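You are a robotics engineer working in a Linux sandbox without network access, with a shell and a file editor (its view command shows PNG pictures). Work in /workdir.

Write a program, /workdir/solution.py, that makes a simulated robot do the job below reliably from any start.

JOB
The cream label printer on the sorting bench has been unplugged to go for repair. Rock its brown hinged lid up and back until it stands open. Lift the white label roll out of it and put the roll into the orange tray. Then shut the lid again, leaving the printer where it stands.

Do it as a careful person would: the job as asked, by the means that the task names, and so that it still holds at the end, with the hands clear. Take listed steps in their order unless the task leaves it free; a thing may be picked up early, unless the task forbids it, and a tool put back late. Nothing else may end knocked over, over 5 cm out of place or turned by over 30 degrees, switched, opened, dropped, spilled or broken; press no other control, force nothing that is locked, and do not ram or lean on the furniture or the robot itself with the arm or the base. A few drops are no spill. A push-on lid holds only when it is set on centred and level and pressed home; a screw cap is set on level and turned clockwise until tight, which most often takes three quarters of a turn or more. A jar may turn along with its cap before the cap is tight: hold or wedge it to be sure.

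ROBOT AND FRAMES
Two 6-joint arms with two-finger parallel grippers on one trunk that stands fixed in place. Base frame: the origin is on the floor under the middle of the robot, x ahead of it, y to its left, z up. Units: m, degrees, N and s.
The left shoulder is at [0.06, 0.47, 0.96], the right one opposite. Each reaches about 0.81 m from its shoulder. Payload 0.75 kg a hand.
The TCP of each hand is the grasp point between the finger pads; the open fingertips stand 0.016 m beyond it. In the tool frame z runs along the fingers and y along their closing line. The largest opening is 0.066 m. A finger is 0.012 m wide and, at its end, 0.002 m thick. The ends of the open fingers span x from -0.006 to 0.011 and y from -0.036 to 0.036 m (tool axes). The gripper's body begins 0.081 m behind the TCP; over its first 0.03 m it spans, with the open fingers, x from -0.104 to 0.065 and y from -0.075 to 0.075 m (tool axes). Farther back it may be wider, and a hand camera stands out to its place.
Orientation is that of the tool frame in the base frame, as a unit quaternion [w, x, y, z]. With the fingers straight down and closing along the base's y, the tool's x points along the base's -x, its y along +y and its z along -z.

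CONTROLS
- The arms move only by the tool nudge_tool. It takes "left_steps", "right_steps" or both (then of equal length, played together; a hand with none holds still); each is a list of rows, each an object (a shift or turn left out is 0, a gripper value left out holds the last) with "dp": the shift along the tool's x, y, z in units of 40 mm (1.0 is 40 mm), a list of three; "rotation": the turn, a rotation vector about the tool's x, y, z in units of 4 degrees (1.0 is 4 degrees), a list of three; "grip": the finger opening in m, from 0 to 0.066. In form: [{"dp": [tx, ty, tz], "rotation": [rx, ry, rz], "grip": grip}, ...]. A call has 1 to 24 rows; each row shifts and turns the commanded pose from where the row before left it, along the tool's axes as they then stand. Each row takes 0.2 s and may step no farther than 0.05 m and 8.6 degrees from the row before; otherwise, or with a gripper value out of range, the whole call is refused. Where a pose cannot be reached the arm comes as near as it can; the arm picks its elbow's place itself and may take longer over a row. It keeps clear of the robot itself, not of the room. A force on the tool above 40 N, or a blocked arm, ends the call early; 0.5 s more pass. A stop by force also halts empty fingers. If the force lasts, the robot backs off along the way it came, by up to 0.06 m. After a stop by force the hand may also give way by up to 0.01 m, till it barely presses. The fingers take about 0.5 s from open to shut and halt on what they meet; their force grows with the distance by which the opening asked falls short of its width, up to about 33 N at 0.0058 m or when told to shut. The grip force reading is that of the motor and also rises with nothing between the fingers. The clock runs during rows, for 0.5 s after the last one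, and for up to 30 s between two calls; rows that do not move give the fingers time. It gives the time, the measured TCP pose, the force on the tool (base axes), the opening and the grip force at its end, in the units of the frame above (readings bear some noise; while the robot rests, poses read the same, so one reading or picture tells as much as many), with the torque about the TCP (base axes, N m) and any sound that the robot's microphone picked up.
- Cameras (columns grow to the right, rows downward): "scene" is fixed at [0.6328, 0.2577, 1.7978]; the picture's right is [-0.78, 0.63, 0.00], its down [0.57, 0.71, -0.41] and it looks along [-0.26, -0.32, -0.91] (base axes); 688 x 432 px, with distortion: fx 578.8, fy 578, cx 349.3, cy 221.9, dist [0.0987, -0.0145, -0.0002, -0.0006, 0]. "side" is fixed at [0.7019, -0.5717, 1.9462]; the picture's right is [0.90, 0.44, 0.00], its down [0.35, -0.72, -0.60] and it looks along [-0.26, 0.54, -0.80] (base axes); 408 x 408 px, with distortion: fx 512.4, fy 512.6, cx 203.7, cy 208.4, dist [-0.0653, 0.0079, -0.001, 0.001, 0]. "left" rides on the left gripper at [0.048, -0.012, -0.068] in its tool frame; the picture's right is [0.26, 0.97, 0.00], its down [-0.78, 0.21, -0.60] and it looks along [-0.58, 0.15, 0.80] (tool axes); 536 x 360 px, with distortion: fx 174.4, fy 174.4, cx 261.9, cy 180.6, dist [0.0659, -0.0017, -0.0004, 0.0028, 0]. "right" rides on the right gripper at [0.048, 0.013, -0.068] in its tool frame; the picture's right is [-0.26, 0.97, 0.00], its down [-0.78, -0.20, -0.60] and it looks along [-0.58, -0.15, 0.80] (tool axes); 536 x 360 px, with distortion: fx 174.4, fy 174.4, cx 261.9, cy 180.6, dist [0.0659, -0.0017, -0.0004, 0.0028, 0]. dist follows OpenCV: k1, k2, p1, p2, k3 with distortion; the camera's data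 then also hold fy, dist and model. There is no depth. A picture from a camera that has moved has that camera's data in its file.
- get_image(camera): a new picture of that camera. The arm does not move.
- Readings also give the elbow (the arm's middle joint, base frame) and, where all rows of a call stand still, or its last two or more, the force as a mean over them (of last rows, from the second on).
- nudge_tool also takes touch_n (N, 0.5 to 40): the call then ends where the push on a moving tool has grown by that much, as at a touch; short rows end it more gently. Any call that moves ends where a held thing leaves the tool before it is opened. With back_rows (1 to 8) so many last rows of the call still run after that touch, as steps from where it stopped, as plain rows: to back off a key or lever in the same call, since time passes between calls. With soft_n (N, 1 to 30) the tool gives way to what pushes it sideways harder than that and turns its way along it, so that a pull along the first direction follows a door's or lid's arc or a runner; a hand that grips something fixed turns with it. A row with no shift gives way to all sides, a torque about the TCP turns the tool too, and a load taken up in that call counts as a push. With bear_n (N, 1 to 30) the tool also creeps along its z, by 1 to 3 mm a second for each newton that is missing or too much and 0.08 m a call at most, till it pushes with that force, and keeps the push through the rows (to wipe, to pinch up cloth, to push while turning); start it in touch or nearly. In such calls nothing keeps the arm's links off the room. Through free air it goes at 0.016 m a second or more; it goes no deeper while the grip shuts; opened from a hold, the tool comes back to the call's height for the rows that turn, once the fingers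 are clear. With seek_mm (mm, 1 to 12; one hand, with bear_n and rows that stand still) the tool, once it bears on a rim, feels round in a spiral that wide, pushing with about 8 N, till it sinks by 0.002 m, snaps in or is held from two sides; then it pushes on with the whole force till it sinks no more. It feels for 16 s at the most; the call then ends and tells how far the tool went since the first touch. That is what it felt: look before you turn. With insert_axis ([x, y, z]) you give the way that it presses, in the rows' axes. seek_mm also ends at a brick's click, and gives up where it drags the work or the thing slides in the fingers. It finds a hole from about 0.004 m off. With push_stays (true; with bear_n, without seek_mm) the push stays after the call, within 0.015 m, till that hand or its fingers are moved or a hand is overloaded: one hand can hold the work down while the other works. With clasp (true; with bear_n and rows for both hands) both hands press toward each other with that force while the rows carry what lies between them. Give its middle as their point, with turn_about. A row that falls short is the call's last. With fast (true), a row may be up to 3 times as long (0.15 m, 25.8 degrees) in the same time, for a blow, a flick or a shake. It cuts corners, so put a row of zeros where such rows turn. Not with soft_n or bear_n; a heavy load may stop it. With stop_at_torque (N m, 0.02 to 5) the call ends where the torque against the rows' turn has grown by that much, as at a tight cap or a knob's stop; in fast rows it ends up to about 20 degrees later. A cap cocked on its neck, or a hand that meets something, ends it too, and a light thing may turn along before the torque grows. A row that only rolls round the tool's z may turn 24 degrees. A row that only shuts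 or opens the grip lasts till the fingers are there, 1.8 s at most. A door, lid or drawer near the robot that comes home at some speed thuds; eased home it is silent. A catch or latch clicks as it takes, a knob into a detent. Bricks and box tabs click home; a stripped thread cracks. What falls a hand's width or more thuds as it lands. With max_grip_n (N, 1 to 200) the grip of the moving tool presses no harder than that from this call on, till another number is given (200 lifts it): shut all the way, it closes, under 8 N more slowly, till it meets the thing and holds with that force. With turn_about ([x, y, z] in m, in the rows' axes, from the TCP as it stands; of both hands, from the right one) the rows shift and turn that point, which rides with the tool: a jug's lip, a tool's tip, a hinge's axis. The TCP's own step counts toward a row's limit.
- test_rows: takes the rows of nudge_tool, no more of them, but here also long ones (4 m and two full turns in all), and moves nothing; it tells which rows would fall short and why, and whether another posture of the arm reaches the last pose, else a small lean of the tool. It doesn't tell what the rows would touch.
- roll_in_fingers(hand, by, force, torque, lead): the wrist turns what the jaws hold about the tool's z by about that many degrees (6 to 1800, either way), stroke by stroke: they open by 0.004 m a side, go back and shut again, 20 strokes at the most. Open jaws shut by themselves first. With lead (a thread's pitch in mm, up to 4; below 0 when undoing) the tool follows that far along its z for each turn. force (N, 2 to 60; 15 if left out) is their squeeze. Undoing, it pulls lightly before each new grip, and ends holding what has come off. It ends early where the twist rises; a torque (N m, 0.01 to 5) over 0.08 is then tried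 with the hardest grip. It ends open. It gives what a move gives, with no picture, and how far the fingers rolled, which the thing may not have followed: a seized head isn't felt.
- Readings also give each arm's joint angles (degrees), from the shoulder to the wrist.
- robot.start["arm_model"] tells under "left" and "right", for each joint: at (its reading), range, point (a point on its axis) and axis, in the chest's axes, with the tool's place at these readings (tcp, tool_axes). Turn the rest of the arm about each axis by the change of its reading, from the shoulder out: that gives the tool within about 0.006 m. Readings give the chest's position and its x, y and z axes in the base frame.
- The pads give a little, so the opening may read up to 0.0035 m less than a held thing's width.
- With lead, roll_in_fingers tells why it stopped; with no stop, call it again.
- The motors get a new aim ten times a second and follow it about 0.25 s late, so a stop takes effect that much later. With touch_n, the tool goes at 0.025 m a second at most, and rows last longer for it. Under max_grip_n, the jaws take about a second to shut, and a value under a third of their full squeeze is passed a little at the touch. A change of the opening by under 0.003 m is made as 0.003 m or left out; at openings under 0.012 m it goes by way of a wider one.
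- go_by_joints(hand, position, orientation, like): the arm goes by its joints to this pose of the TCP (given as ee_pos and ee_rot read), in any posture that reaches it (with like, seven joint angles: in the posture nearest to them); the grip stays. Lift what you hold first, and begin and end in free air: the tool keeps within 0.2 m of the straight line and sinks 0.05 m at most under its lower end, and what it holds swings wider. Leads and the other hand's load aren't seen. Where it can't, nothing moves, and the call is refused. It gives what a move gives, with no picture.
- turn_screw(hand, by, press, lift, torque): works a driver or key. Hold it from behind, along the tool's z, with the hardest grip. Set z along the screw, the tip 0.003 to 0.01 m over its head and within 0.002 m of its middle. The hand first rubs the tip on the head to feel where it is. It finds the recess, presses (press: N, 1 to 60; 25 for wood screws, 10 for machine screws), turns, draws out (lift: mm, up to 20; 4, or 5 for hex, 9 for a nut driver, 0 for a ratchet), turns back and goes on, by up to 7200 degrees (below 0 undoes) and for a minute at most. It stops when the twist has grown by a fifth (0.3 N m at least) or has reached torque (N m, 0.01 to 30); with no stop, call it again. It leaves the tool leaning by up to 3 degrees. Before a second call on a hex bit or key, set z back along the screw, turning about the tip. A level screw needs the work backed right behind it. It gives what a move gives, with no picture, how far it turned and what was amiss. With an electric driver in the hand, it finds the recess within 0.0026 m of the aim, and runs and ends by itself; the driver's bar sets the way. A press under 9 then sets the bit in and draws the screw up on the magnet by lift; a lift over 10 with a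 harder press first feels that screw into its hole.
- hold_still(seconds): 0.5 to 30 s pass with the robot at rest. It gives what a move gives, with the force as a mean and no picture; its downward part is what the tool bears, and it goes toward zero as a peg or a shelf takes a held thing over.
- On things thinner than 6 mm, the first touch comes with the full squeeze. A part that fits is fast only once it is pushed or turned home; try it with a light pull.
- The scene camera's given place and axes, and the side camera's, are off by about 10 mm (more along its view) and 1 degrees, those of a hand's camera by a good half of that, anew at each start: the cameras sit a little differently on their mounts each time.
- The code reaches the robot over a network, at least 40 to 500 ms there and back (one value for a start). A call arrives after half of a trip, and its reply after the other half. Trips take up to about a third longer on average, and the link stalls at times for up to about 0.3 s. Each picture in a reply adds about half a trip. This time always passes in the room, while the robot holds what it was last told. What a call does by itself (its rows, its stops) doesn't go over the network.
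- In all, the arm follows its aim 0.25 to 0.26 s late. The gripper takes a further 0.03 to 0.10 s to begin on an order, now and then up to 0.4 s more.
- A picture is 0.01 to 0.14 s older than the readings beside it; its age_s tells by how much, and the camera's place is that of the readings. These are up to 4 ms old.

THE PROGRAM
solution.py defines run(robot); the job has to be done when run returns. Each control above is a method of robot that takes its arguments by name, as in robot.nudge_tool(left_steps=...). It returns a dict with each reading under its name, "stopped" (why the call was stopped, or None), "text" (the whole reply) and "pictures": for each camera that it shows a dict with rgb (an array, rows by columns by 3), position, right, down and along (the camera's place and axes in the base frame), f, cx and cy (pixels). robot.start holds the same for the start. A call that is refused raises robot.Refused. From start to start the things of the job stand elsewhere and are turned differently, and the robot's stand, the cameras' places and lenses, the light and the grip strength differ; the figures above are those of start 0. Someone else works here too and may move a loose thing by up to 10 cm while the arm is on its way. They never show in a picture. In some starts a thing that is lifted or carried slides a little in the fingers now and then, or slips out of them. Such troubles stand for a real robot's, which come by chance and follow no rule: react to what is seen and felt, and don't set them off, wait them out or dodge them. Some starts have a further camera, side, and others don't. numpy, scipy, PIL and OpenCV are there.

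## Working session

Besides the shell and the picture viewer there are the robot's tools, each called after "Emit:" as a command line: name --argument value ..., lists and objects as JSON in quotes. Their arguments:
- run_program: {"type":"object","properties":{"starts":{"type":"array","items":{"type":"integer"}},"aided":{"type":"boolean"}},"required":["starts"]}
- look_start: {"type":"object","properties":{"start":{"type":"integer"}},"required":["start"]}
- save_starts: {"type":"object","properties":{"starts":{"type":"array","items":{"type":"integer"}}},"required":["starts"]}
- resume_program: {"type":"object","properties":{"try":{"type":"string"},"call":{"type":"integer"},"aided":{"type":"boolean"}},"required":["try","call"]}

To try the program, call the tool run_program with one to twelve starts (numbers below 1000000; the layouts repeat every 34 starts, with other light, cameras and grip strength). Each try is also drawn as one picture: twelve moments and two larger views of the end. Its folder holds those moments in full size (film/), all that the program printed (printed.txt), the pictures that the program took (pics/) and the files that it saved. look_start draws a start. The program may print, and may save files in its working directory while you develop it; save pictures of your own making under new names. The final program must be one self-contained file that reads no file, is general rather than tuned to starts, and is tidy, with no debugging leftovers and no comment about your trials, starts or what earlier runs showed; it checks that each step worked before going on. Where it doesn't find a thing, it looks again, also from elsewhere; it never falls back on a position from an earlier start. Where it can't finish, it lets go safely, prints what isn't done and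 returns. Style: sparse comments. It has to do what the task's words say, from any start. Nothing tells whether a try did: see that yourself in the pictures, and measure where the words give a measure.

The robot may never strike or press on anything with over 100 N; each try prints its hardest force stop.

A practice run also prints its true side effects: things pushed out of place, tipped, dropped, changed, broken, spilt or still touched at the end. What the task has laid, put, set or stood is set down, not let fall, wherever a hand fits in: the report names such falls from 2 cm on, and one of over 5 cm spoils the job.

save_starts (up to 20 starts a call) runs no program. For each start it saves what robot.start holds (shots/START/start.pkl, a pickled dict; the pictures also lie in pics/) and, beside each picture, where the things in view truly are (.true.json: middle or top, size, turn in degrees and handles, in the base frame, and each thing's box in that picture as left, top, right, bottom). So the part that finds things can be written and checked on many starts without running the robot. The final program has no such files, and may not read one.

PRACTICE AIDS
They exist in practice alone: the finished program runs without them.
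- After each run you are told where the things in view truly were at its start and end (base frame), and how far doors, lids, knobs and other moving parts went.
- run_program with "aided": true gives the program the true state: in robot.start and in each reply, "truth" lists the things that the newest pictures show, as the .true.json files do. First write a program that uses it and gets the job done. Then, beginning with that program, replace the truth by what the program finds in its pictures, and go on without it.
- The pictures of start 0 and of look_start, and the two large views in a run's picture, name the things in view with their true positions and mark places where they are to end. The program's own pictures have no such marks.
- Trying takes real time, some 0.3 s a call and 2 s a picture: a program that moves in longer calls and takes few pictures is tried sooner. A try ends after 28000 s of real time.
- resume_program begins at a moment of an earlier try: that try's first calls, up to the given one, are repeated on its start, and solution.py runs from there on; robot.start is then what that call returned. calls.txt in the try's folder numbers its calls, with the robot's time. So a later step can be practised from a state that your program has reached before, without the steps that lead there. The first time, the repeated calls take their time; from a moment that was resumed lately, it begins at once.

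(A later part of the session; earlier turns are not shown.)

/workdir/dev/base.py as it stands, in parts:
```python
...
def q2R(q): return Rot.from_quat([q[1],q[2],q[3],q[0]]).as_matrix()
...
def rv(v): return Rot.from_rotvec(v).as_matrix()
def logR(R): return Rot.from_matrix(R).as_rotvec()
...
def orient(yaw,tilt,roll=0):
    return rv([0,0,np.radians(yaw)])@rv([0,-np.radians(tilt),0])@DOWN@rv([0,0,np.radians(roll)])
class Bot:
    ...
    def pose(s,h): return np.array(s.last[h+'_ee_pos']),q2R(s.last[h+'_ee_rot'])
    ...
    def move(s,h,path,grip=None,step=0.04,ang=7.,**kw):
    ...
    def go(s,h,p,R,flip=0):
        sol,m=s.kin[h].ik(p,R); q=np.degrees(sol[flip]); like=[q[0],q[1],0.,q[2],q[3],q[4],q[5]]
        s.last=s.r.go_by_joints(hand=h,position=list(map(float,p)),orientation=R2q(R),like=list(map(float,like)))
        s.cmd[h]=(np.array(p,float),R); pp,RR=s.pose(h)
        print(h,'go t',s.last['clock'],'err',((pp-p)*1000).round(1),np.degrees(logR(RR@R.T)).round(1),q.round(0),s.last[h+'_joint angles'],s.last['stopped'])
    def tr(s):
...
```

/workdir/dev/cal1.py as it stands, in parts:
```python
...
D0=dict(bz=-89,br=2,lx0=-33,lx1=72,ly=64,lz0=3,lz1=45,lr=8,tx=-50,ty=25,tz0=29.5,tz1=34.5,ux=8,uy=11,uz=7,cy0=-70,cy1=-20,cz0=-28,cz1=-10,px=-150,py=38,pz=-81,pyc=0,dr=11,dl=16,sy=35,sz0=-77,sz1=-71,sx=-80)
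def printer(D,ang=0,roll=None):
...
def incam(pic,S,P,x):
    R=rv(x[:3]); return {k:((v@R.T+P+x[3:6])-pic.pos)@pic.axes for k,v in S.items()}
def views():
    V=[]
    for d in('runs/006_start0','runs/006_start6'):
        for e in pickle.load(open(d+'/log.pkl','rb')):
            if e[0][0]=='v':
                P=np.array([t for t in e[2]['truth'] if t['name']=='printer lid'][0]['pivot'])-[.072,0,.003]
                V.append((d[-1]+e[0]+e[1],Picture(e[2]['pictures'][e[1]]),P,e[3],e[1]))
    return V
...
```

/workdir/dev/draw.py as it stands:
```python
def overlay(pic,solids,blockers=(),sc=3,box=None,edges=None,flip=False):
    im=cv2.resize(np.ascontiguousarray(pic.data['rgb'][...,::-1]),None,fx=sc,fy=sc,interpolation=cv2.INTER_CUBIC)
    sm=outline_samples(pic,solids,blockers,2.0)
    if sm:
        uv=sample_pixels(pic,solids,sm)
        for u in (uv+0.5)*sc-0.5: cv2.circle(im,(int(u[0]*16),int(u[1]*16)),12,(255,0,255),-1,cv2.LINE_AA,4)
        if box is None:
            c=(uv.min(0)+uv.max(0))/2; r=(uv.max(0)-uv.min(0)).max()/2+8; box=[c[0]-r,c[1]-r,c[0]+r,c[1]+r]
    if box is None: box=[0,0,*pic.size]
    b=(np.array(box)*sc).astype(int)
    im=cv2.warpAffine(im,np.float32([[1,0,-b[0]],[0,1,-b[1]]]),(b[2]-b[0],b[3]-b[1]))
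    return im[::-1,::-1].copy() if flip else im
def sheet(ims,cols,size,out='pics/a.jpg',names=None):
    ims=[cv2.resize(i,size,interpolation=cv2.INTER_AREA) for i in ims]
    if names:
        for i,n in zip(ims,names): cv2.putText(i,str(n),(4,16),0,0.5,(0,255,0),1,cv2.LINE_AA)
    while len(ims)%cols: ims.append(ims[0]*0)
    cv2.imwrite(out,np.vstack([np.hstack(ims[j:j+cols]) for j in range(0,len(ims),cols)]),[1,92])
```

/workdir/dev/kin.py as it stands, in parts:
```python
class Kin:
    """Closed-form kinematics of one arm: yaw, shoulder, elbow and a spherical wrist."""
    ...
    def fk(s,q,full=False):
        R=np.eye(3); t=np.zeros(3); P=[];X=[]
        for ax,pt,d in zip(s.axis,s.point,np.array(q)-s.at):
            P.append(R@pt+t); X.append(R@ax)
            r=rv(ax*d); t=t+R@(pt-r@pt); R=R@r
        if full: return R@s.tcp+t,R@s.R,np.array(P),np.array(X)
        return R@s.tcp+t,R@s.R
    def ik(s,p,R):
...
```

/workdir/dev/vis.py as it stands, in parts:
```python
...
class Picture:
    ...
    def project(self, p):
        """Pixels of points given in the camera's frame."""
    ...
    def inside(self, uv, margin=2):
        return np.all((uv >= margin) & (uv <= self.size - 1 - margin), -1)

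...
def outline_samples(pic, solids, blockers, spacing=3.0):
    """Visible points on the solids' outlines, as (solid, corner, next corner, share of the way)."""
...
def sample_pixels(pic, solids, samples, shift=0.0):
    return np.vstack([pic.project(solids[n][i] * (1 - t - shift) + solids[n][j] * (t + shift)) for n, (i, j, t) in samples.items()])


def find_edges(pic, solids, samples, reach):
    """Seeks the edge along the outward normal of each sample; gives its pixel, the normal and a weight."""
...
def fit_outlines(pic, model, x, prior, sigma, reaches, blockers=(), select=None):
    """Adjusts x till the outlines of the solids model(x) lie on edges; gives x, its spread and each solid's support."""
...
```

View /workdir/pics/a.jpg

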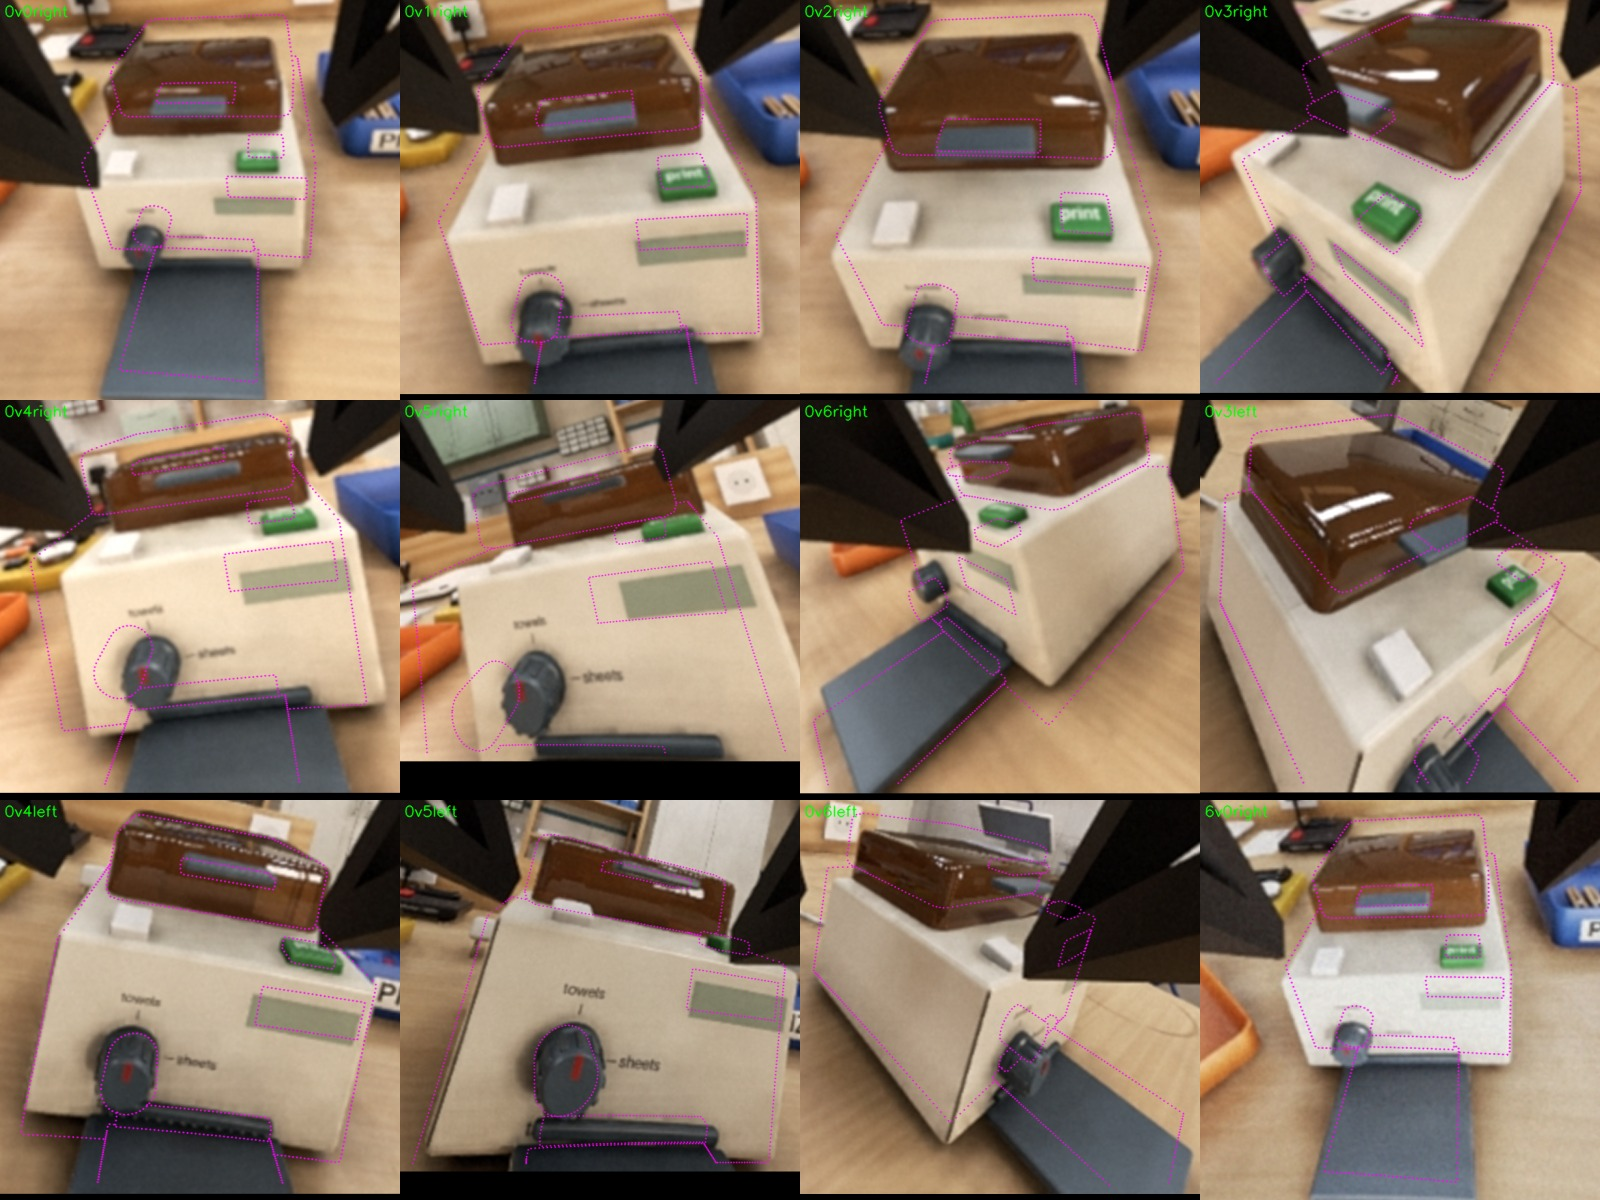

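```bash
cd /workdir; cat > dev/cal2.py <<'E'
exec(open('dev/base.py').read()+open('dev/vis.py').read()+open('dev/draw.py').read())
from scipy.optimize import least_squares
F0=dict(ax=8,bx=-3,az=16,bz=16,ty=1.5,cx=-22,dx=22,dy=20,iy=0.0,cy=0.0)
def finger(F,w):
    zb=-25
    v=np.array([[F['ax'],F['iy'],F['az']],[F['ax'],F['iy']+F['ty'],F['az']],[F['bx'],F['iy'],F['bz']],[F['bx'],F['iy']+F['ty'],F['bz']],
       [F['cx'],F['cy'],zb],[F['cx'],F['dy'],zb],[F['dx'],0,zb],[F['dx'],F['dy'],zb]])/1000
    return {s:(v+[0,w/2,0])*[1,s,1] for s in(1,-1)}
def mount(pic,rd,h):
    p,R=np.array(rd[h+'_ee_pos']),q2R(rd[h+'_ee_rot'])
    return R.T@(pic.pos-p),R.T@pic.axes
MOUNT={}
def fviews():
    V=[]
    for i in range(34):
        s=pickle.load(open(f'shots/{i}/start.pkl','rb'))
        for h in('left','right'):
            pic=Picture(s['pictures'][h]); V.append((f'{i}{h}',h,[(pic,s[h+'_grip_width'])],mount(pic,s,h)))
    for d in('runs/006_start0','runs/006_start6'):
        L=pickle.load(open(d+'/log.pkl','rb'))
        for h in('left','right'):
            E=[e for e in L if e[0][0]=='g' and e[1]==h and e[0]!='g0']
            V.append((d[-1]+'g'+h,h,[(Picture(e[2]['pictures'][h]),e[3][h+'_grip_width']) for e in E],None))
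    for h in('left','right'):
        M=[v[3] for v in V if v[1]==h and v[3] is not None]
        MOUNT[h]=(np.mean([m[0] for m in M],0),Rot.from_matrix([m[1] for m in M]).mean().as_matrix())
    return V
def fcam(F,w,h,x):
    t,R=MOUNT[h]; R=R@rv(x[:3]); t=t+MOUNT[h][1]@x[3:6]
    return {k:(v-t)@R for k,v in finger(F,w).items()}
if __name__=='__main__':
    V=fviews()
    for h in MOUNT: print(h,MOUNT[h][0],np.degrees(logR(MOUNT[h][1])),MOUNT[h][1].T.round(4).tolist())
    ims=[];names=[]
    for v in V[:6]+V[-2:]:
        for pic,w in v[2]:
            ims.append(overlay(pic,fcam(F0,w,v[1],np.zeros(6)),box=[110,110,430,290])); names.append(v[0])
    sheet(ims,3,(533,300),names=names)
E
python3 dev/cal2.py
```

```text
left [ 0.0476 -0.0126 -0.0683] [-31.1793 -23.9802  72.4204] [[0.2563, 0.9666, -0.0001], [-0.7755, 0.2055, -0.597], [-0.577, 0.1531, 0.8023]]
right [ 0.0476  0.0127 -0.0685] [-25.6884 -33.412  100.7817] [[-0.256, 0.9667, 0.0003], [-0.7754, -0.2051, -0.5972], [-0.5772, -0.1531, 0.8021]]
```

View /workdir/pics/a.jpg

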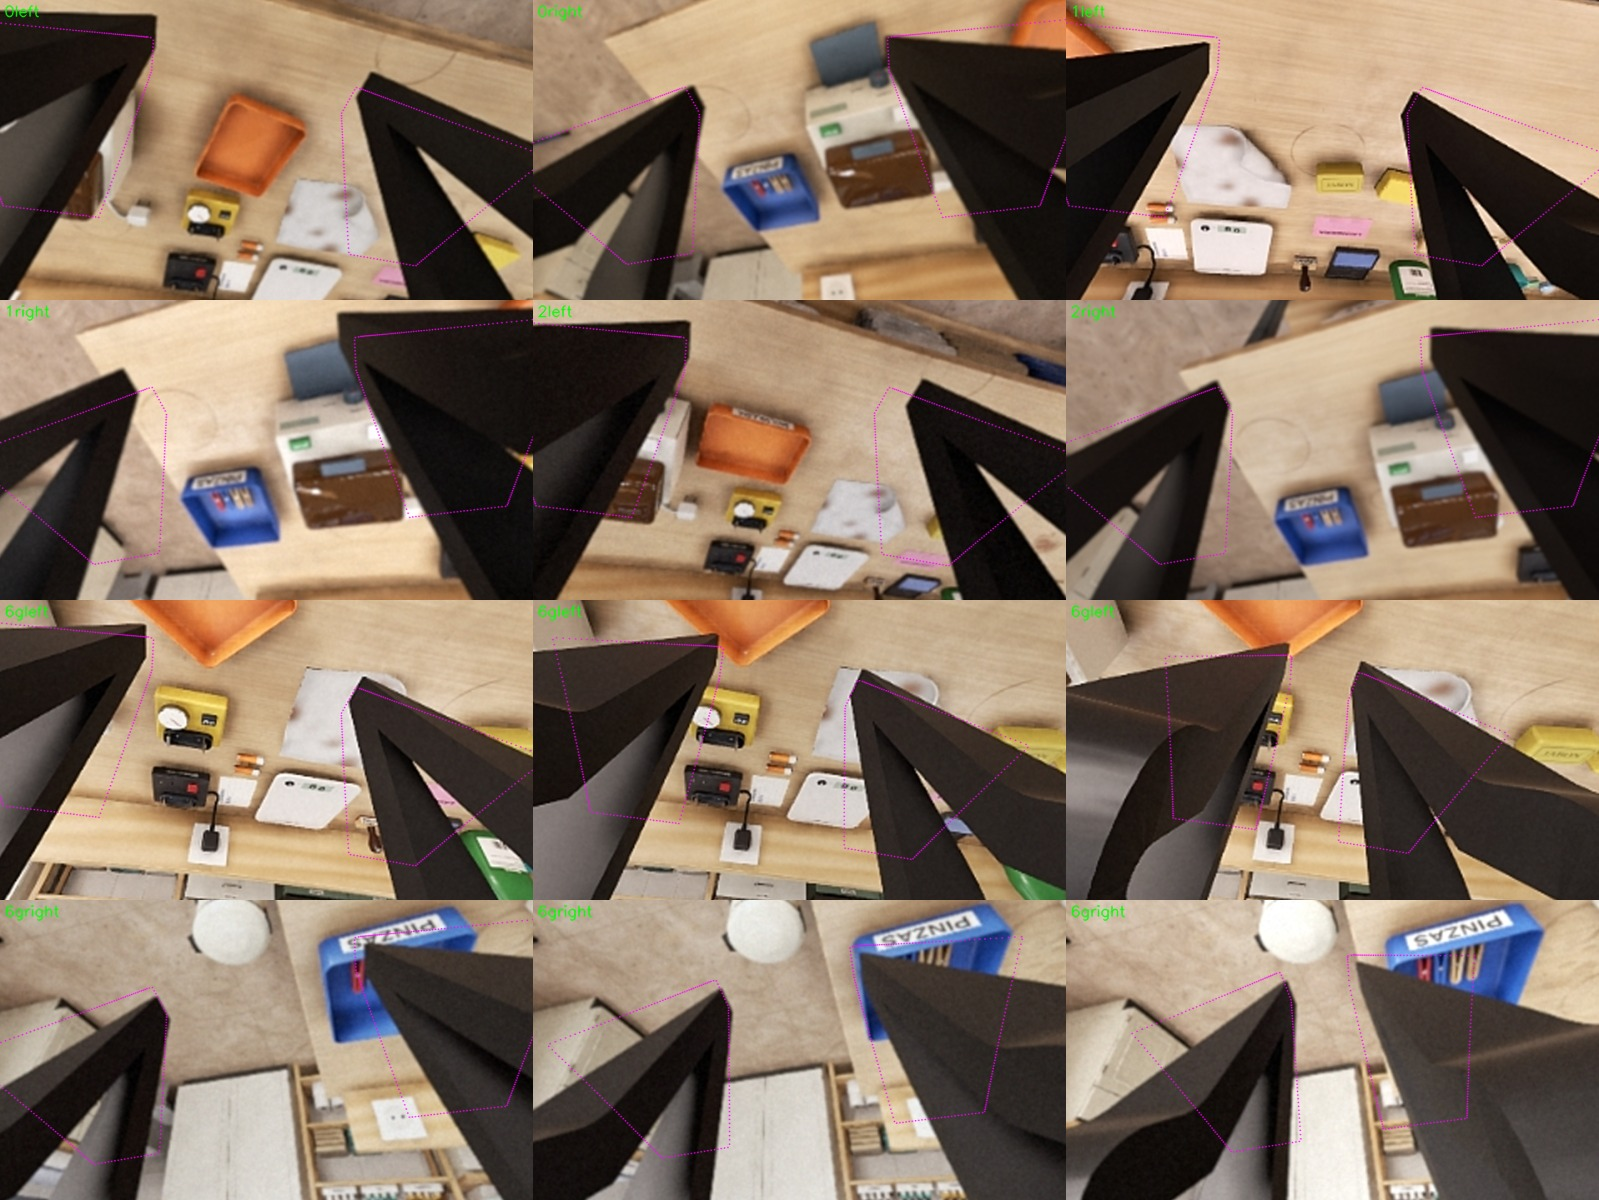

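```bash
cd /workdir; cat > dev/cal3.py <<'E'
exec(open('dev/cal2.py').read().split("if __name__")[0])
from scipy.sparse import lil_matrix
V=fviews()
def sel(sm):
    out={}
    for n,(i,j,t) in sm.items():
        ok=(i<4)|(j<4)
        if ok.sum()>3: out[n]=(i[ok],j[ok],t[ok])
    return out
def coarse(pic,F,w,h):
    S=fcam(F,w,h,np.zeros(6)); sm=sel(outline_samples(pic,S,[],6))
    P=np.vstack([S[n][i]*(1-t)+S[n][j]*t for n,(i,j,t) in sm.items()])
    al=sample_pixels(pic,S,sm,0.01)-sample_pixels(pic,S,sm); al/=np.linalg.norm(al,axis=1)[:,None]; N=np.stack([al[:,1],-al[:,0]],1)
    g=np.arange(-14,14.1,1)/1000; G=np.array(np.meshgrid(g,g,np.arange(-18,18.1,2)/1000)).reshape(3,-1).T
    uv=pic.project(P[None]-G[:,None]); L=np.clip(pic.lab[...,0],10,50)
    def at(u):
        u=np.clip(np.rint(u).astype(int),0,pic.size-1); return L[u[...,1],u[...,0]]
    sc=(at(uv+3*N)-at(uv-3*N)).mean(1)
    return np.r_[0,0,0,G[sc.argmax()]]
F=dict(F0,cx=-9,ax=7.5,bx=-3,dx=20,dy=20)
keys=['ax','bx','bz','cx','dx','dy','cy','az']
sig=np.r_[[np.radians(0.6)]*3,0.005,0.005,0.007]
X=[coarse(v[2][0][0],F,v[2][0][1],v[1]) for v in V]
for it,reach in enumerate([8,5,3,2,2]):
    obs=[]
    for k,v in enumerate(V):
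        for pic,w in v[2]:
            S=fcam(F,w,v[1],X[k]); sm=sel(outline_samples(pic,S,[],5)); obs.append((k,pic,w,sm)+find_edges(pic,S,sm,reach))
    def res(p):
        G=dict(F); G.update(zip(keys,p[:len(keys)])); x=p[len(keys):].reshape(-1,6)*sig
        r=[np.sum((sample_pixels(pic,fcam(G,w,V[k][1],x[k]),sm)-e)*n,1)*np.sqrt(wt) for k,pic,w,sm,e,n,wt in obs]
        return np.concatenate(r+[p[len(keys):]*0.7,[(G['az']-16)*0.3,(G['bz']-16)*0.3]])
    p0=np.r_[[F[k] for k in keys],(np.array(X)/sig).ravel()]
    sp=lil_matrix((len(res(p0)),len(p0)),dtype=int); sp[:,:len(keys)]=1; o=0
    for ob in obs: sp[o:o+len(ob[4]),len(keys)+6*ob[0]:len(keys)+6*ob[0]+6]=1; o+=len(ob[4])
    for i in range(len(p0)-len(keys)): sp[o+i,len(keys)+i]=1
    s=least_squares(res,p0,jac_sparsity=sp,loss='soft_l1',f_scale=max(0.7,reach/4),max_nfev=12,tr_options=dict(atol=1e-10,btol=1e-10))
    F.update(zip(keys,s.x[:len(keys)])); X=s.x[len(keys):].reshape(-1,6)*sig
    print({k:round(float(v),2) for k,v in F.items()},np.median(np.abs(s.fun)).round(3))
for h in('left','right'):
    x=np.array([X[k] for k,v in enumerate(V) if v[1]==h]); print(h,np.degrees(x[:,:3]).mean(0),np.degrees(x[:,:3]).std(0),x[:,3:].mean(0)*1e3,x[:,3:].std(0)*1e3,np.abs(x[:,3:]).max(0)*1e3)
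print((X[[0,1,12,13,-4,-3,-2,-1]]*[57,57,57,1e3,1e3,1e3]).round(2))
pickle.dump((F,X,[v[0] for v in V]),open('dev/fing.pkl','wb'))
ims=[];names=[]
for k in [2,3,4,len(V)-1]:
    v=V[k]
    for pic,w in v[2]:
        ims.append(overlay(pic,fcam(F,w,v[1],X[k]),box=[110,110,430,290])); names.append(v[0])
sheet(ims,3,(533,300),names=names)
E
time python3 dev/cal3.py
```

```text
{'ax': 8.48, 'bx': -1.26, 'az': 17.2, 'bz': 14.04, 'ty': 1.5, 'cx': -15.09, 'dx': 16.83, 'dy': 19.49, 'iy': 0.0, 'cy': 3.7} 0.109
{'ax': 9.06, 'bx': -0.62, 'az': 15.92, 'bz': 15.27, 'ty': 1.5, 'cx': -14.89, 'dx': 17.45, 'dy': 18.96, 'iy': 0.0, 'cy': 3.81} 0.091
{'ax': 9.09, 'bx': -0.65, 'az': 15.97, 'bz': 15.71, 'ty': 1.5, 'cx': -15.15, 'dx': 17.45, 'dy': 19.02, 'iy': 0.0, 'cy': 3.89} 0.078
{'ax': 9.07, 'bx': -0.68, 'az': 16.03, 'bz': 15.83, 'ty': 1.5, 'cx': -15.24, 'dx': 17.46, 'dy': 18.99, 'iy': 0.0, 'cy': 3.93} 0.075
{'ax': 9.07, 'bx': -0.68, 'az': 16.04, 'bz': 15.88, 'ty': 1.5, 'cx': -15.26, 'dx': 17.46, 'dy': 19.01, 'iy': 0.0, 'cy': 3.93} 0.075
left [-0.0074  0.1543 -0.01  ] [0.3125 0.2725 0.3496] [-0.6532 -0.653  -0.1852] [3.4856 3.0486 6.4714] [ 7.4046  5.5289 12.9001]
right [-0.0151 -0.0592  0.1721] [0.3592 0.2901 0.3961] [ 0.9728  0.333  -0.7585] [2.9185 2.332  5.3295] [ 7.1162  5.7707 11.8201]
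[[ 0.22  0.38 -0.15 -3.14  3.95  4.92]
 [ 0.06 -0.39  0.28 -0.64  0.43 -5.11]
 [-0.14 -0.26  0.61  0.52  1.43  4.7 ]
 [ 0.29 -0.01  0.71 -2.59 -3.09  1.52]
 [ 0.31  0.41 -0.13 -3.17  4.09  4.9 ]
 [ 0.15 -0.35  0.28 -0.73  0.64 -5.12]
 [-0.06 -0.4   0.58  0.75  1.6   4.59]
 [ 0.52  0.31  0.68 -3.21 -2.82  1.65]]
real	0m18.397s
user	0m17.147s
sys	0m1.344s
```

View /workdir/pics/a.jpg

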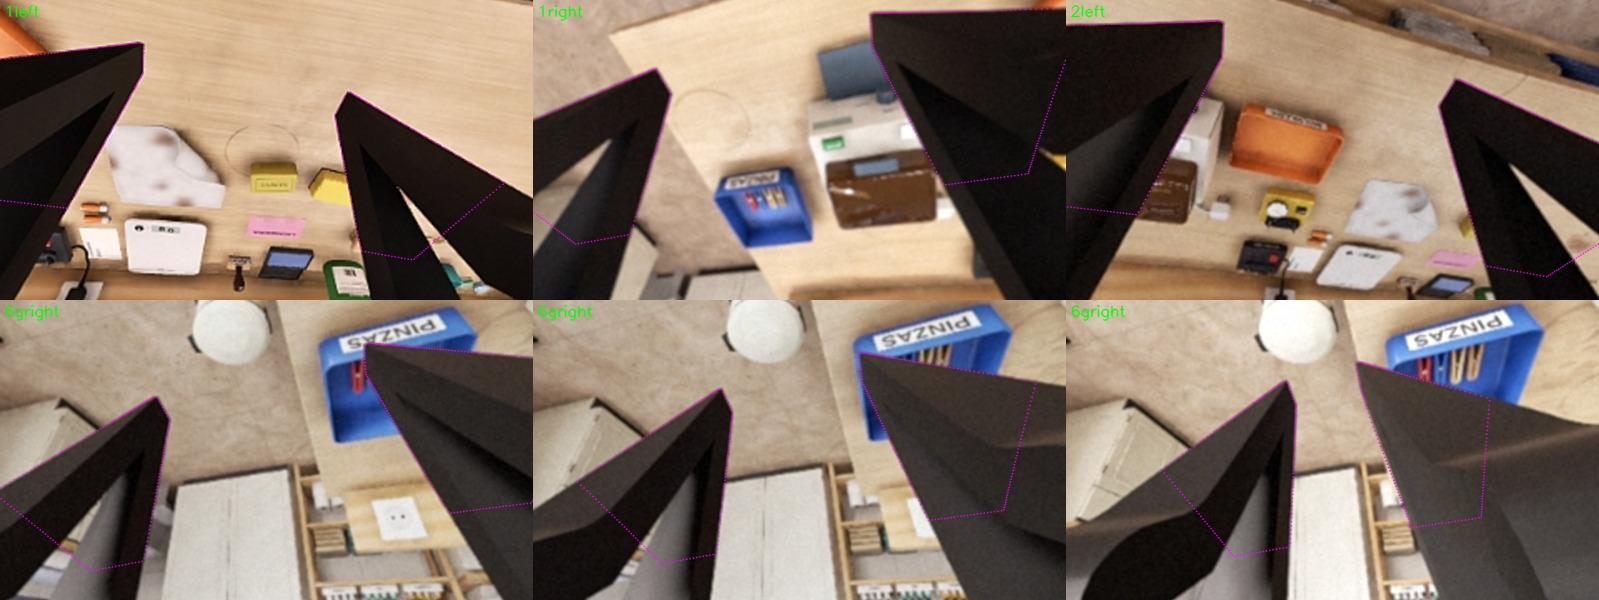

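```bash
cd /workdir; cat > dev/cal4.py <<'E'
exec(open('dev/cal1.py').read().split("if __name__")[0])
exec(open('dev/cal2.py').read().split("if __name__")[0])
from scipy.optimize import least_squares
from scipy.sparse import lil_matrix
fviews(); F,FX,FN=pickle.load(open('dev/fing.pkl','rb'))
def truemount(start,h):
    x=FX[FN.index(f'{start}{h}')]; t,R=MOUNT[h]; return t+R@x[3:6],R@rv(x[:3])
def blockers(start,h,w):
    t,R=truemount(start,h)
    v=np.array([[9,0,16],[9,1.5,16],[-1,0,16],[-1,1.5,16],[-26,6,-55],[-26,32,-55],[24,6,-55],[24,32,-55],[25,4,-38],[25,25,-38]])/1000
    return [((v+[0,w/2,0])*[1,s,1]-t)@R for s in(1,-1)]
def allviews():
    V=[]
    for d,st in(('runs/006_start0',0),('runs/006_start6',6),('runs/005_start0',0)):
        for e in pickle.load(open(d+'/log.pkl','rb')):
            if e[1] not in('left','right'): continue
            if e[0][0]=='v' or e[0][:2]=='in' or e[0] in('top','open'):
                T={t['name']:t for t in e[2]['truth']}
                P=np.array(T['printer lid']['pivot'])-[.072,0,.003]
                V.append(dict(n=d[-1]+e[0]+e[1],pic=Picture(e[2]['pictures'][e[1]]),P=P,rd=e[3],h=e[1],st=st,ang=np.radians(T['printer lid']['now']),roll=(21,0) if e[0][0]!='v' else None,B=blockers(st,e[1],0.066)))
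    return V
NOM={'body':(78,3,12),'lid':(22,12,20),'tab':(42,-2,-4),'button':(42,-30,25),'lcd':(58,-4,14),'plate':(28,-2,-4),'slot':(20,-2,-3),'dial':(25,0,-2),'roll':(85,3,6)}
def coarse(pic,S,B):
    ids=np.zeros((pic.size[1],pic.size[0],3),np.float32); m=np.zeros(ids.shape[:2],np.uint8)
    for n in ['body','plate','lcd','slot','lid','roll','tab','button','dial']:
        if n in S:
            hull=cv2.convexHull(np.int32(pic.project(S[n]))); cv2.fillPoly(ids,[hull],NOM[n]); cv2.fillPoly(m,[hull],1)
    ys,xs=np.nonzero(m[::3,::3]); uv=np.stack([xs,ys],1)*3; c=ids[uv[:,1],uv[:,0]]
    fm=np.zeros_like(m)
    for b in B: cv2.fillPoly(fm,[cv2.convexHull(np.int32(pic.project(b)))],1)
    best=(-9,None); g=np.arange(-36,37,2)
    for dx in g:
        for dy in g:
            u=uv+[dx,dy]; ok=pic.inside(u); u=u[ok]; k=fm[u[:,1],u[:,0]]==0
            a=pic.lab[u[k,1],u[k,0]]; b=c[ok][k]; a=a-a.mean(0); b=b-b.mean(0); s=(a*b).sum()/np.sqrt((a*a).sum()*(b*b).sum())
            if s>best[0]: best=(s,np.array([dx,dy]))
    return best
if __name__=='__main__':
    V=allviews(); D=dict(D0,lrz=6,ux=9,uy=13,lz1=43); sig=np.r_[[np.radians(3)]*3,[0.012]*3]; X=[]
    for v in V:
        pic=v['pic']; S=incam(pic,printer(D,v['ang'],v['roll']),v['P'],np.zeros(6)); s,d=coarse(pic,S,v['B'])
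        z=S['button'][:,2].mean()*0.5+S['lid'][:,2].mean()*0.5
        x=np.r_[0,0,0,pic.axes@np.r_[d*z/pic.focal,0]]
        x,sp,sup=fit_outlines(pic,lambda y:incam(pic,printer(D,v['ang'],v['roll']),v['P'],y),x,np.zeros(6),sig,[10,8,6,4,3],v['B']); X.append(x)
    keys=list(D)
    for it,reach in enumerate([5,4,3,3,2,2]):
        obs=[]
        for k,v in enumerate(V):
            pic=v['pic']; S=incam(pic,printer(D,v['ang'],v['roll']),v['P'],X[k]); sm=outline_samples(pic,S,v['B'],3); sm.pop('roll',None); obs.append((k,pic,sm)+find_edges(pic,S,sm,reach))
        def res(p):
            G=dict(zip(keys,p[:len(keys)])); x=p[len(keys):].reshape(-1,6)*sig; M={a:printer(G,a) for a in set(v['ang'] for v in V)}
            r=[np.sum((sample_pixels(pic,incam(pic,M[V[k]['ang']],V[k]['P'],x[k]),sm)-e)*n,1)*np.sqrt(wt) for k,pic,sm,e,n,wt in obs]
            return np.concatenate(r+[p[len(keys):]*0.3,[(G[k]-D[k])*0.2 for k in keys]])
        p0=np.r_[[D[k] for k in keys],(np.array(X)/sig).ravel()]
        sp=lil_matrix((len(res(p0)),len(p0)),dtype=int); sp[:,:len(keys)]=1; o=0
        for ob in obs: sp[o:o+len(ob[4]),len(keys)+6*ob[0]:len(keys)+6*ob[0]+6]=1; o+=len(ob[4])
        for i in range(len(p0)-len(keys)): sp[o+i,len(keys)+i]=1
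        s=least_squares(res,p0,jac_sparsity=sp,loss='cauchy',f_scale=max(0.5,reach/3),max_nfev=10,x_scale='jac',tr_options=dict(atol=1e-10,btol=1e-10))
        D.update(zip(keys,s.x[:len(keys)])); X=s.x[len(keys):].reshape(-1,6)*sig
    print({k:round(float(v),1) for k,v in D.items()},np.median(np.abs(s.fun)).round(3))
    pickle.dump((D,X),open('dev/prin.pkl','wb'))
    ims=[overlay(v['pic'],incam(v['pic'],printer(D,v['ang'],v['roll']),v['P'],X[k]),v['B'],flip=True) for k,v in enumerate(V)]
    pick=[1,3,5,7,9,12,16,19,21,25,26,29,31,len(V)-1,len(V)-2,len(V)-3]; pick=[p for p in pick if p<len(V)]
    sheet([ims[p] for p in pick],4,(400,400),names=[V[p]['n'] for p in pick])
    for k,v in enumerate(V):
        pic=v['pic']; h=v['h']; t,R=truemount(v['st'],h); Rx=rv(X[k][:3])
        Rc=Rx.T@pic.axes; pc=v['P']+Rx.T@(pic.pos-v['P']-X[k][3:6])
        Rt=Rc@R.T; pt=pc-Rt@t
        p0,R0=np.array(v['rd'][h+'_ee_pos']),q2R(v['rd'][h+'_ee_rot'])
        print(v['n'].ljust(11),'dp',((pt-p0)*1e3).round(1),'drot(tool)',np.degrees(logR(R0.T@Rt)).round(1),np.round(v['rd'][h+'_joint angles']).astype(int)[[0,1,3,4,5,6]])
E
time python3 dev/cal4.py
```

```text
{'bz': -85.2, 'br': 3.1, 'lx0': -29.4, 'lx1': 69.5, 'ly': 64.5, 'lz0': 0.7, 'lz1': 41.6, 'lr': 8.5, 'tx': -47.1, 'ty': 24.6, 'tz0': 29.6, 'tz1': 35.1, 'ux': 7.9, 'uy': 13.6, 'uz': 7.2, 'cy0': -68.0, 'cy1': -16.0, 'cz0': -29.0, 'cz1': -13.4, 'px': -150.0, 'py': 45.2, 'pz': -80.6, 'pyc': 0.3, 'dr': 12.3, 'dl': 15.3, 'sy': 39.7, 'sz0': -76.5, 'sz1': -71.8, 'sx': -78.5, 'lrz': 2.1} 0.149
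0v0right    dp [2.4 2.2 4.7] drot(tool) [ 2.4 -2.3  2. ] [ 54  10  80 -14  72  36]
0v1right    dp [1.1 5.3 5.4] drot(tool) [ 1.5 -2.4  1.2] [ 53  13  82 -24  60  46]
0v2right    dp [1.5 4.  3.6] drot(tool) [ 2.8 -1.6  2.1] [ 48  22  62 -12  74  28]
0v3right    dp [-0.6  3.  -1.4] drot(tool) [2.3 1.2 0.9] [ 30  12  85  14  54 -25]
0v4right    dp [-2.4 10.4  7.3] drot(tool) [-0.2 -2.2  0.4] [ 60   8 104 -52  43  76]
0v5right    dp [-7.4 13.3  4.4] drot(tool) [-1.9 -1.2  0.2] [ 55   6 119 -98  28 114]
0v6right    dp [-3.8  4.4 -3.9] drot(tool) [0.8 2.2 0.3] [ 23   3 108  38  38 -56]
0v3left     dp [1.5 1.  2.7] drot(tool) [ 2.  -0.8 -1.5] [46 32 51  2 63 -4]
0v4left     dp [-1.2  2.5 -1.8] drot(tool) [ 0.7  1.9 -1.8] [ 68  34  61 -45  59  68]
0v5left     dp [ 1.   9.1 -2.3] drot(tool) [ 0.8  1.3 -2. ] [ 66  31  82 -74  38  92]
0v6left     dp [3.1 3.8 5.6] drot(tool) [ 0.8 -0.7 -2.5] [ 43  20  86  16  34 -22]
6v0right    dp [1.2 4.9 2.4] drot(tool) [ 1.8 -2.5  1.4] [ 61  27  51 -16  83  40]
6v1right    dp [0.2 6.7 4.3] drot(tool) [ 1.2 -2.8  0.8] [ 60  32  52 -25  72  48]
6v3right    dp [-0.7  5.1 -1. ] drot(tool) [2.4 0.3 0.1] [ 41  24  67   6  58 -11]
6v4right    dp [-4.6 11.1  6.5] drot(tool) [-0.3 -2.6 -0.4] [ 66  23  81 -48  52  73]
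6v5right    dp [-10.   13.3   2.8] drot(tool) [-1.9 -1.5 -1. ] [ 63  21  98 -84  34 102]
6v6right    dp [-3.2  5.3 -1.5] drot(tool) [ 1.2  1.  -0.7] [ 36  12  96  24  34 -34]
6v0left     dp [0.3 0.4 3.1] drot(tool) [1.3 1.2 1.2] [ 58  18  65 -15  78  39]
6v1left     dp [0.8 1.7 1.4] drot(tool) [0.8 0.9 1.1] [ 58  24  66 -25  66  48]
6v2left     dp [0.3 1.1 2.5] drot(tool) [1.6 1.1 1.5] [ 52  35  40 -13  84  31]
6v3left     dp [1.  0.1 3.5] drot(tool) [ 1.4 -0.2  1.1] [ 37  18  76   9  55 -16]
6v4left     dp [0.5 2.8 2.2] drot(tool) [0.4 1.2 0.5] [ 64  18  91 -50  48  75]
6v5left     dp [2.3 5.2 3. ] drot(tool) [0.2 0.8 0.4] [ 60  15 107 -89  32 106]
6v6left     dp [3.  1.2 5.5] drot(tool) [ 1.  -0.2  0.9] [ 31   8 102  31  34 -44]
0openleft   dp [-2.1  2.6  7.3] drot(tool) [-0.9 -2.  -2.8] [ 26  32  64  38  59 -62]
0in1right   dp [-0.   2.   6.8] drot(tool) [ 0.4 -3.1  1.2] [ 53  27  58 -32  72  56]
0in1left    dp [-2.1  2.7  7.3] drot(tool) [-0.9 -1.9 -2.8] [ 26  32  64  38  59 -62]
0in2right   dp [0.3 2.2 5.1] drot(tool) [ 1.2 -2.6  1.7] [ 47  40  37 -22  83  46]
0in2left    dp [-2.1  2.7  7.4] drot(tool) [-0.9 -1.9 -2.8] [ 26  32  64  38  59 -62]
0in3right   dp [-1.3  6.1  7. ] drot(tool) [-0.1 -3.   0.4] [ 51  33  67 -40  58  66]
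0in3left    dp [-1.9  2.7  7.4] drot(tool) [-1.  -1.9 -2.8] [ 26  32  64  38  59 -62]
0topleft    dp [-1.8  0.7  5.8] drot(tool) [ 0.6 -1.6 -2.3] [ 34  38  40  18  73 -31]
real	1m4.694s
user	1m8.718s
sys	0m0.706s
```

View /workdir/pics/a.jpg

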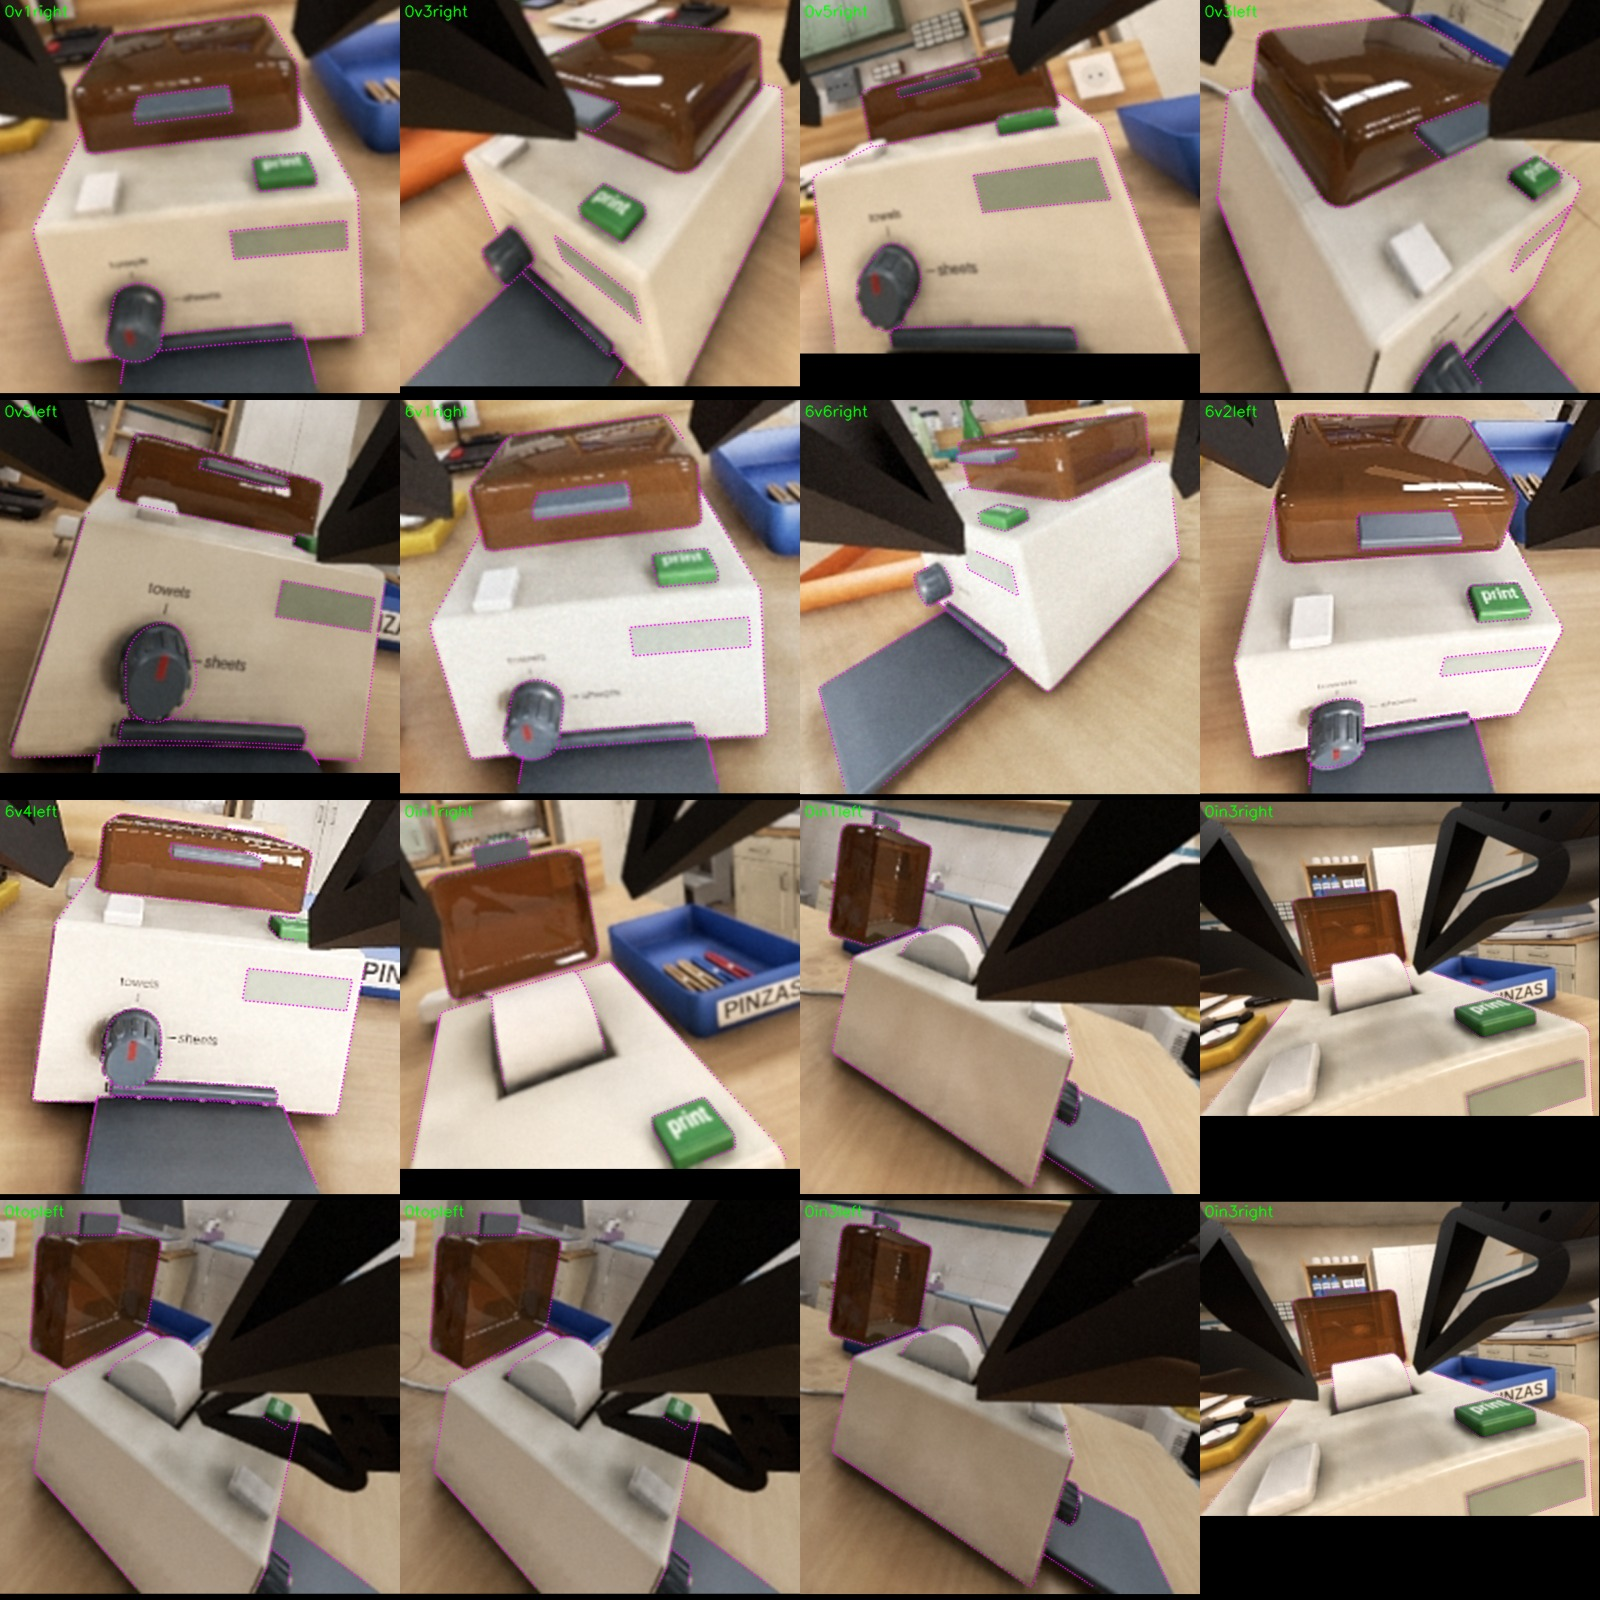

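```bash
cd /workdir; cat > dev/cal5.py <<'E'
exec(open('dev/cal4.py').read().split("if __name__=='__main__':\n    V=allviews")[0]); exec(open('dev/kin.py').read())
V=allviews(); D,X=pickle.load(open('dev/prin.pkl','rb'))
for st in(0,6):
  s0=pickle.load(open(f'shots/{st}/start.pkl','rb'))
  for h in('left','right'):
    K=Kin(s0,h); O=[]
    for k,v in enumerate(V):
        if v['st']!=st or v['h']!=h or v['n'] in('0in1left','0in2left','0in3left'): continue
        pic=v['pic']; t,R=truemount(st,h); Rx=rv(X[k][:3])
        Rc=Rx.T@pic.axes; pc=v['P']+Rx.T@(pic.pos-v['P']-X[k][3:6]); Rt=Rc@R.T; pt=pc-Rt@t
        O.append((np.radians(v['rd'][h+'_joint angles'])[[0,1,3,4,5,6]],np.array(v['rd'][h+'_ee_pos']),q2R(v['rd'][h+'_ee_rot']),pt,Rt))
    def res(p):
        r=[]
        for q,p0,R0,pt,Rt in O:
            a,A=K.fk(q); b,B=K.fk(q+np.radians(p[:6])); B=B@rv(np.radians(p[6:9]))
            r+=[(p0+b-a+p[9:12]/1000-pt)*1000,np.degrees(logR((B@A.T@R0).T@Rt))*3]
        return np.r_[np.concatenate(r),p[:6]/2,p[6:9]/0.3,p[9:12]/2]
    s=least_squares(res,np.zeros(12)); r=s.fun[:-12].reshape(-1,6)
    print(st,h,len(O),s.x.round(2),'rms mm',r[:,:3].std(0).round(2),'deg',(r[:,3:].std(0)/3).round(2))
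    print('   fk err',np.abs([K.fk(q)[0]-p0 for q,p0,*_ in O]).max(0)*1000)
E
python3 dev/cal5.py; grep ' go ' runs/006_start*/printed.txt | sed 's/.*\] \[\([^]]*\)\] \[\([^]]*\)\] None/\1 | \2/' | head -0
```

```text
0 left 6 [-0.72 -1.01  1.41  2.19 -1.02  0.38  0.03  0.02 -0.01 -0.32 -0.6   0.88] rms mm [2.12 1.07 0.9 ] deg [0.49 0.26 0.41]
   fk err [0.4051 0.7133 0.8484]
0 right 10 [ 1.09  0.21 -0.11 -3.65 -0.26  3.65 -0.03  0.12  0.08 -1.18  1.86  1.38] rms mm [0.23 1.32 0.34] deg [0.31 0.16 0.38]
   fk err [0.5915 0.4571 0.772 ]
6 left 7 [-0.26 -0.03 -0.21  1.27  0.16 -1.81  0.4   0.33  0.04  1.32  1.8   2.23] rms mm [0.64 0.52 0.66] deg [0.19 0.16 0.14]
   fk err [0.4824 0.6361 0.7706]
6 right 6 [ 1.2   0.27  0.12 -3.45 -0.75  2.81  0.14  0.02  0.06 -0.48  2.01  1.83] rms mm [0.49 0.35 0.59] deg [0.12 0.13 0.14]
   fk err [0.2986 0.2831 0.6451]
```

```bash
cd /workdir; sed -i "s/^        print(h,/        say(h,/; s/^def q2R/def say(*a): print(*a,file=open('say.txt','a'))\ndef q2R/" dev/base.py
cat > dev/e5.py <<'E'
def run(robot):
    b=Bot(robot); h='right'; K=b.kin[h]; out=[]
    def rec(tag):
        p,R=b.pose(h); sol=K.ik(p,R)[0]; qm=np.radians(b.last[h+'_joint angles'])[K.keep]
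        qp=min(sol,key=lambda s:np.abs(s-qm).sum()); qc=min(K.ik(*b.cmd[h])[0],key=lambda s:np.abs(s-qm).sum())
        out.append((tag,b.last['clock'],np.degrees(qc),np.degrees(qp),np.degrees(qm),b.last[h+'_wrist_force'],b.last[h+'_torque']))
    b.go(h,[0.55,-0.08,1.12],orient(0,55)); rec('go')
    q=K.ik(*b.cmd[h])[0][0]
    for k in range(3):
        b.last=robot.hold_still(seconds=2); rec('hold')
    for d in [0.3]*8+[-0.3]*14+[0.3]*8:
        q=q+np.radians(d)*np.array([0.6,1,1,1,1,1])
        b.move(h,[K.fk(q)]); rec('step')
    for k in range(4):
        b.last=robot.hold_still(seconds=3); rec('hold')
    rng=np.random.default_rng(0)
    for k in range(40):
        p=np.array([rng.uniform(0.4,0.62),rng.uniform(-0.25,0.0),rng.uniform(1.08,1.16)]); R=orient(rng.uniform(0,35),rng.uniform(25,65))
        sol,m=K.ik(p,R)
        if m<0.01 or abs(sol[0][4])<0.4 or abs(sol[0][4])>2: continue
        b.move(h,[(p,R)],step=0.02,ang=4); rec('far')
        b.last=robot.hold_still(seconds=1.5); rec('hold')
    pickle.dump(out,open('out.pkl','wb'))
E
cat dev/base.py dev/kin.py dev/e5.py > solution.py
```

```text
(no output)
```

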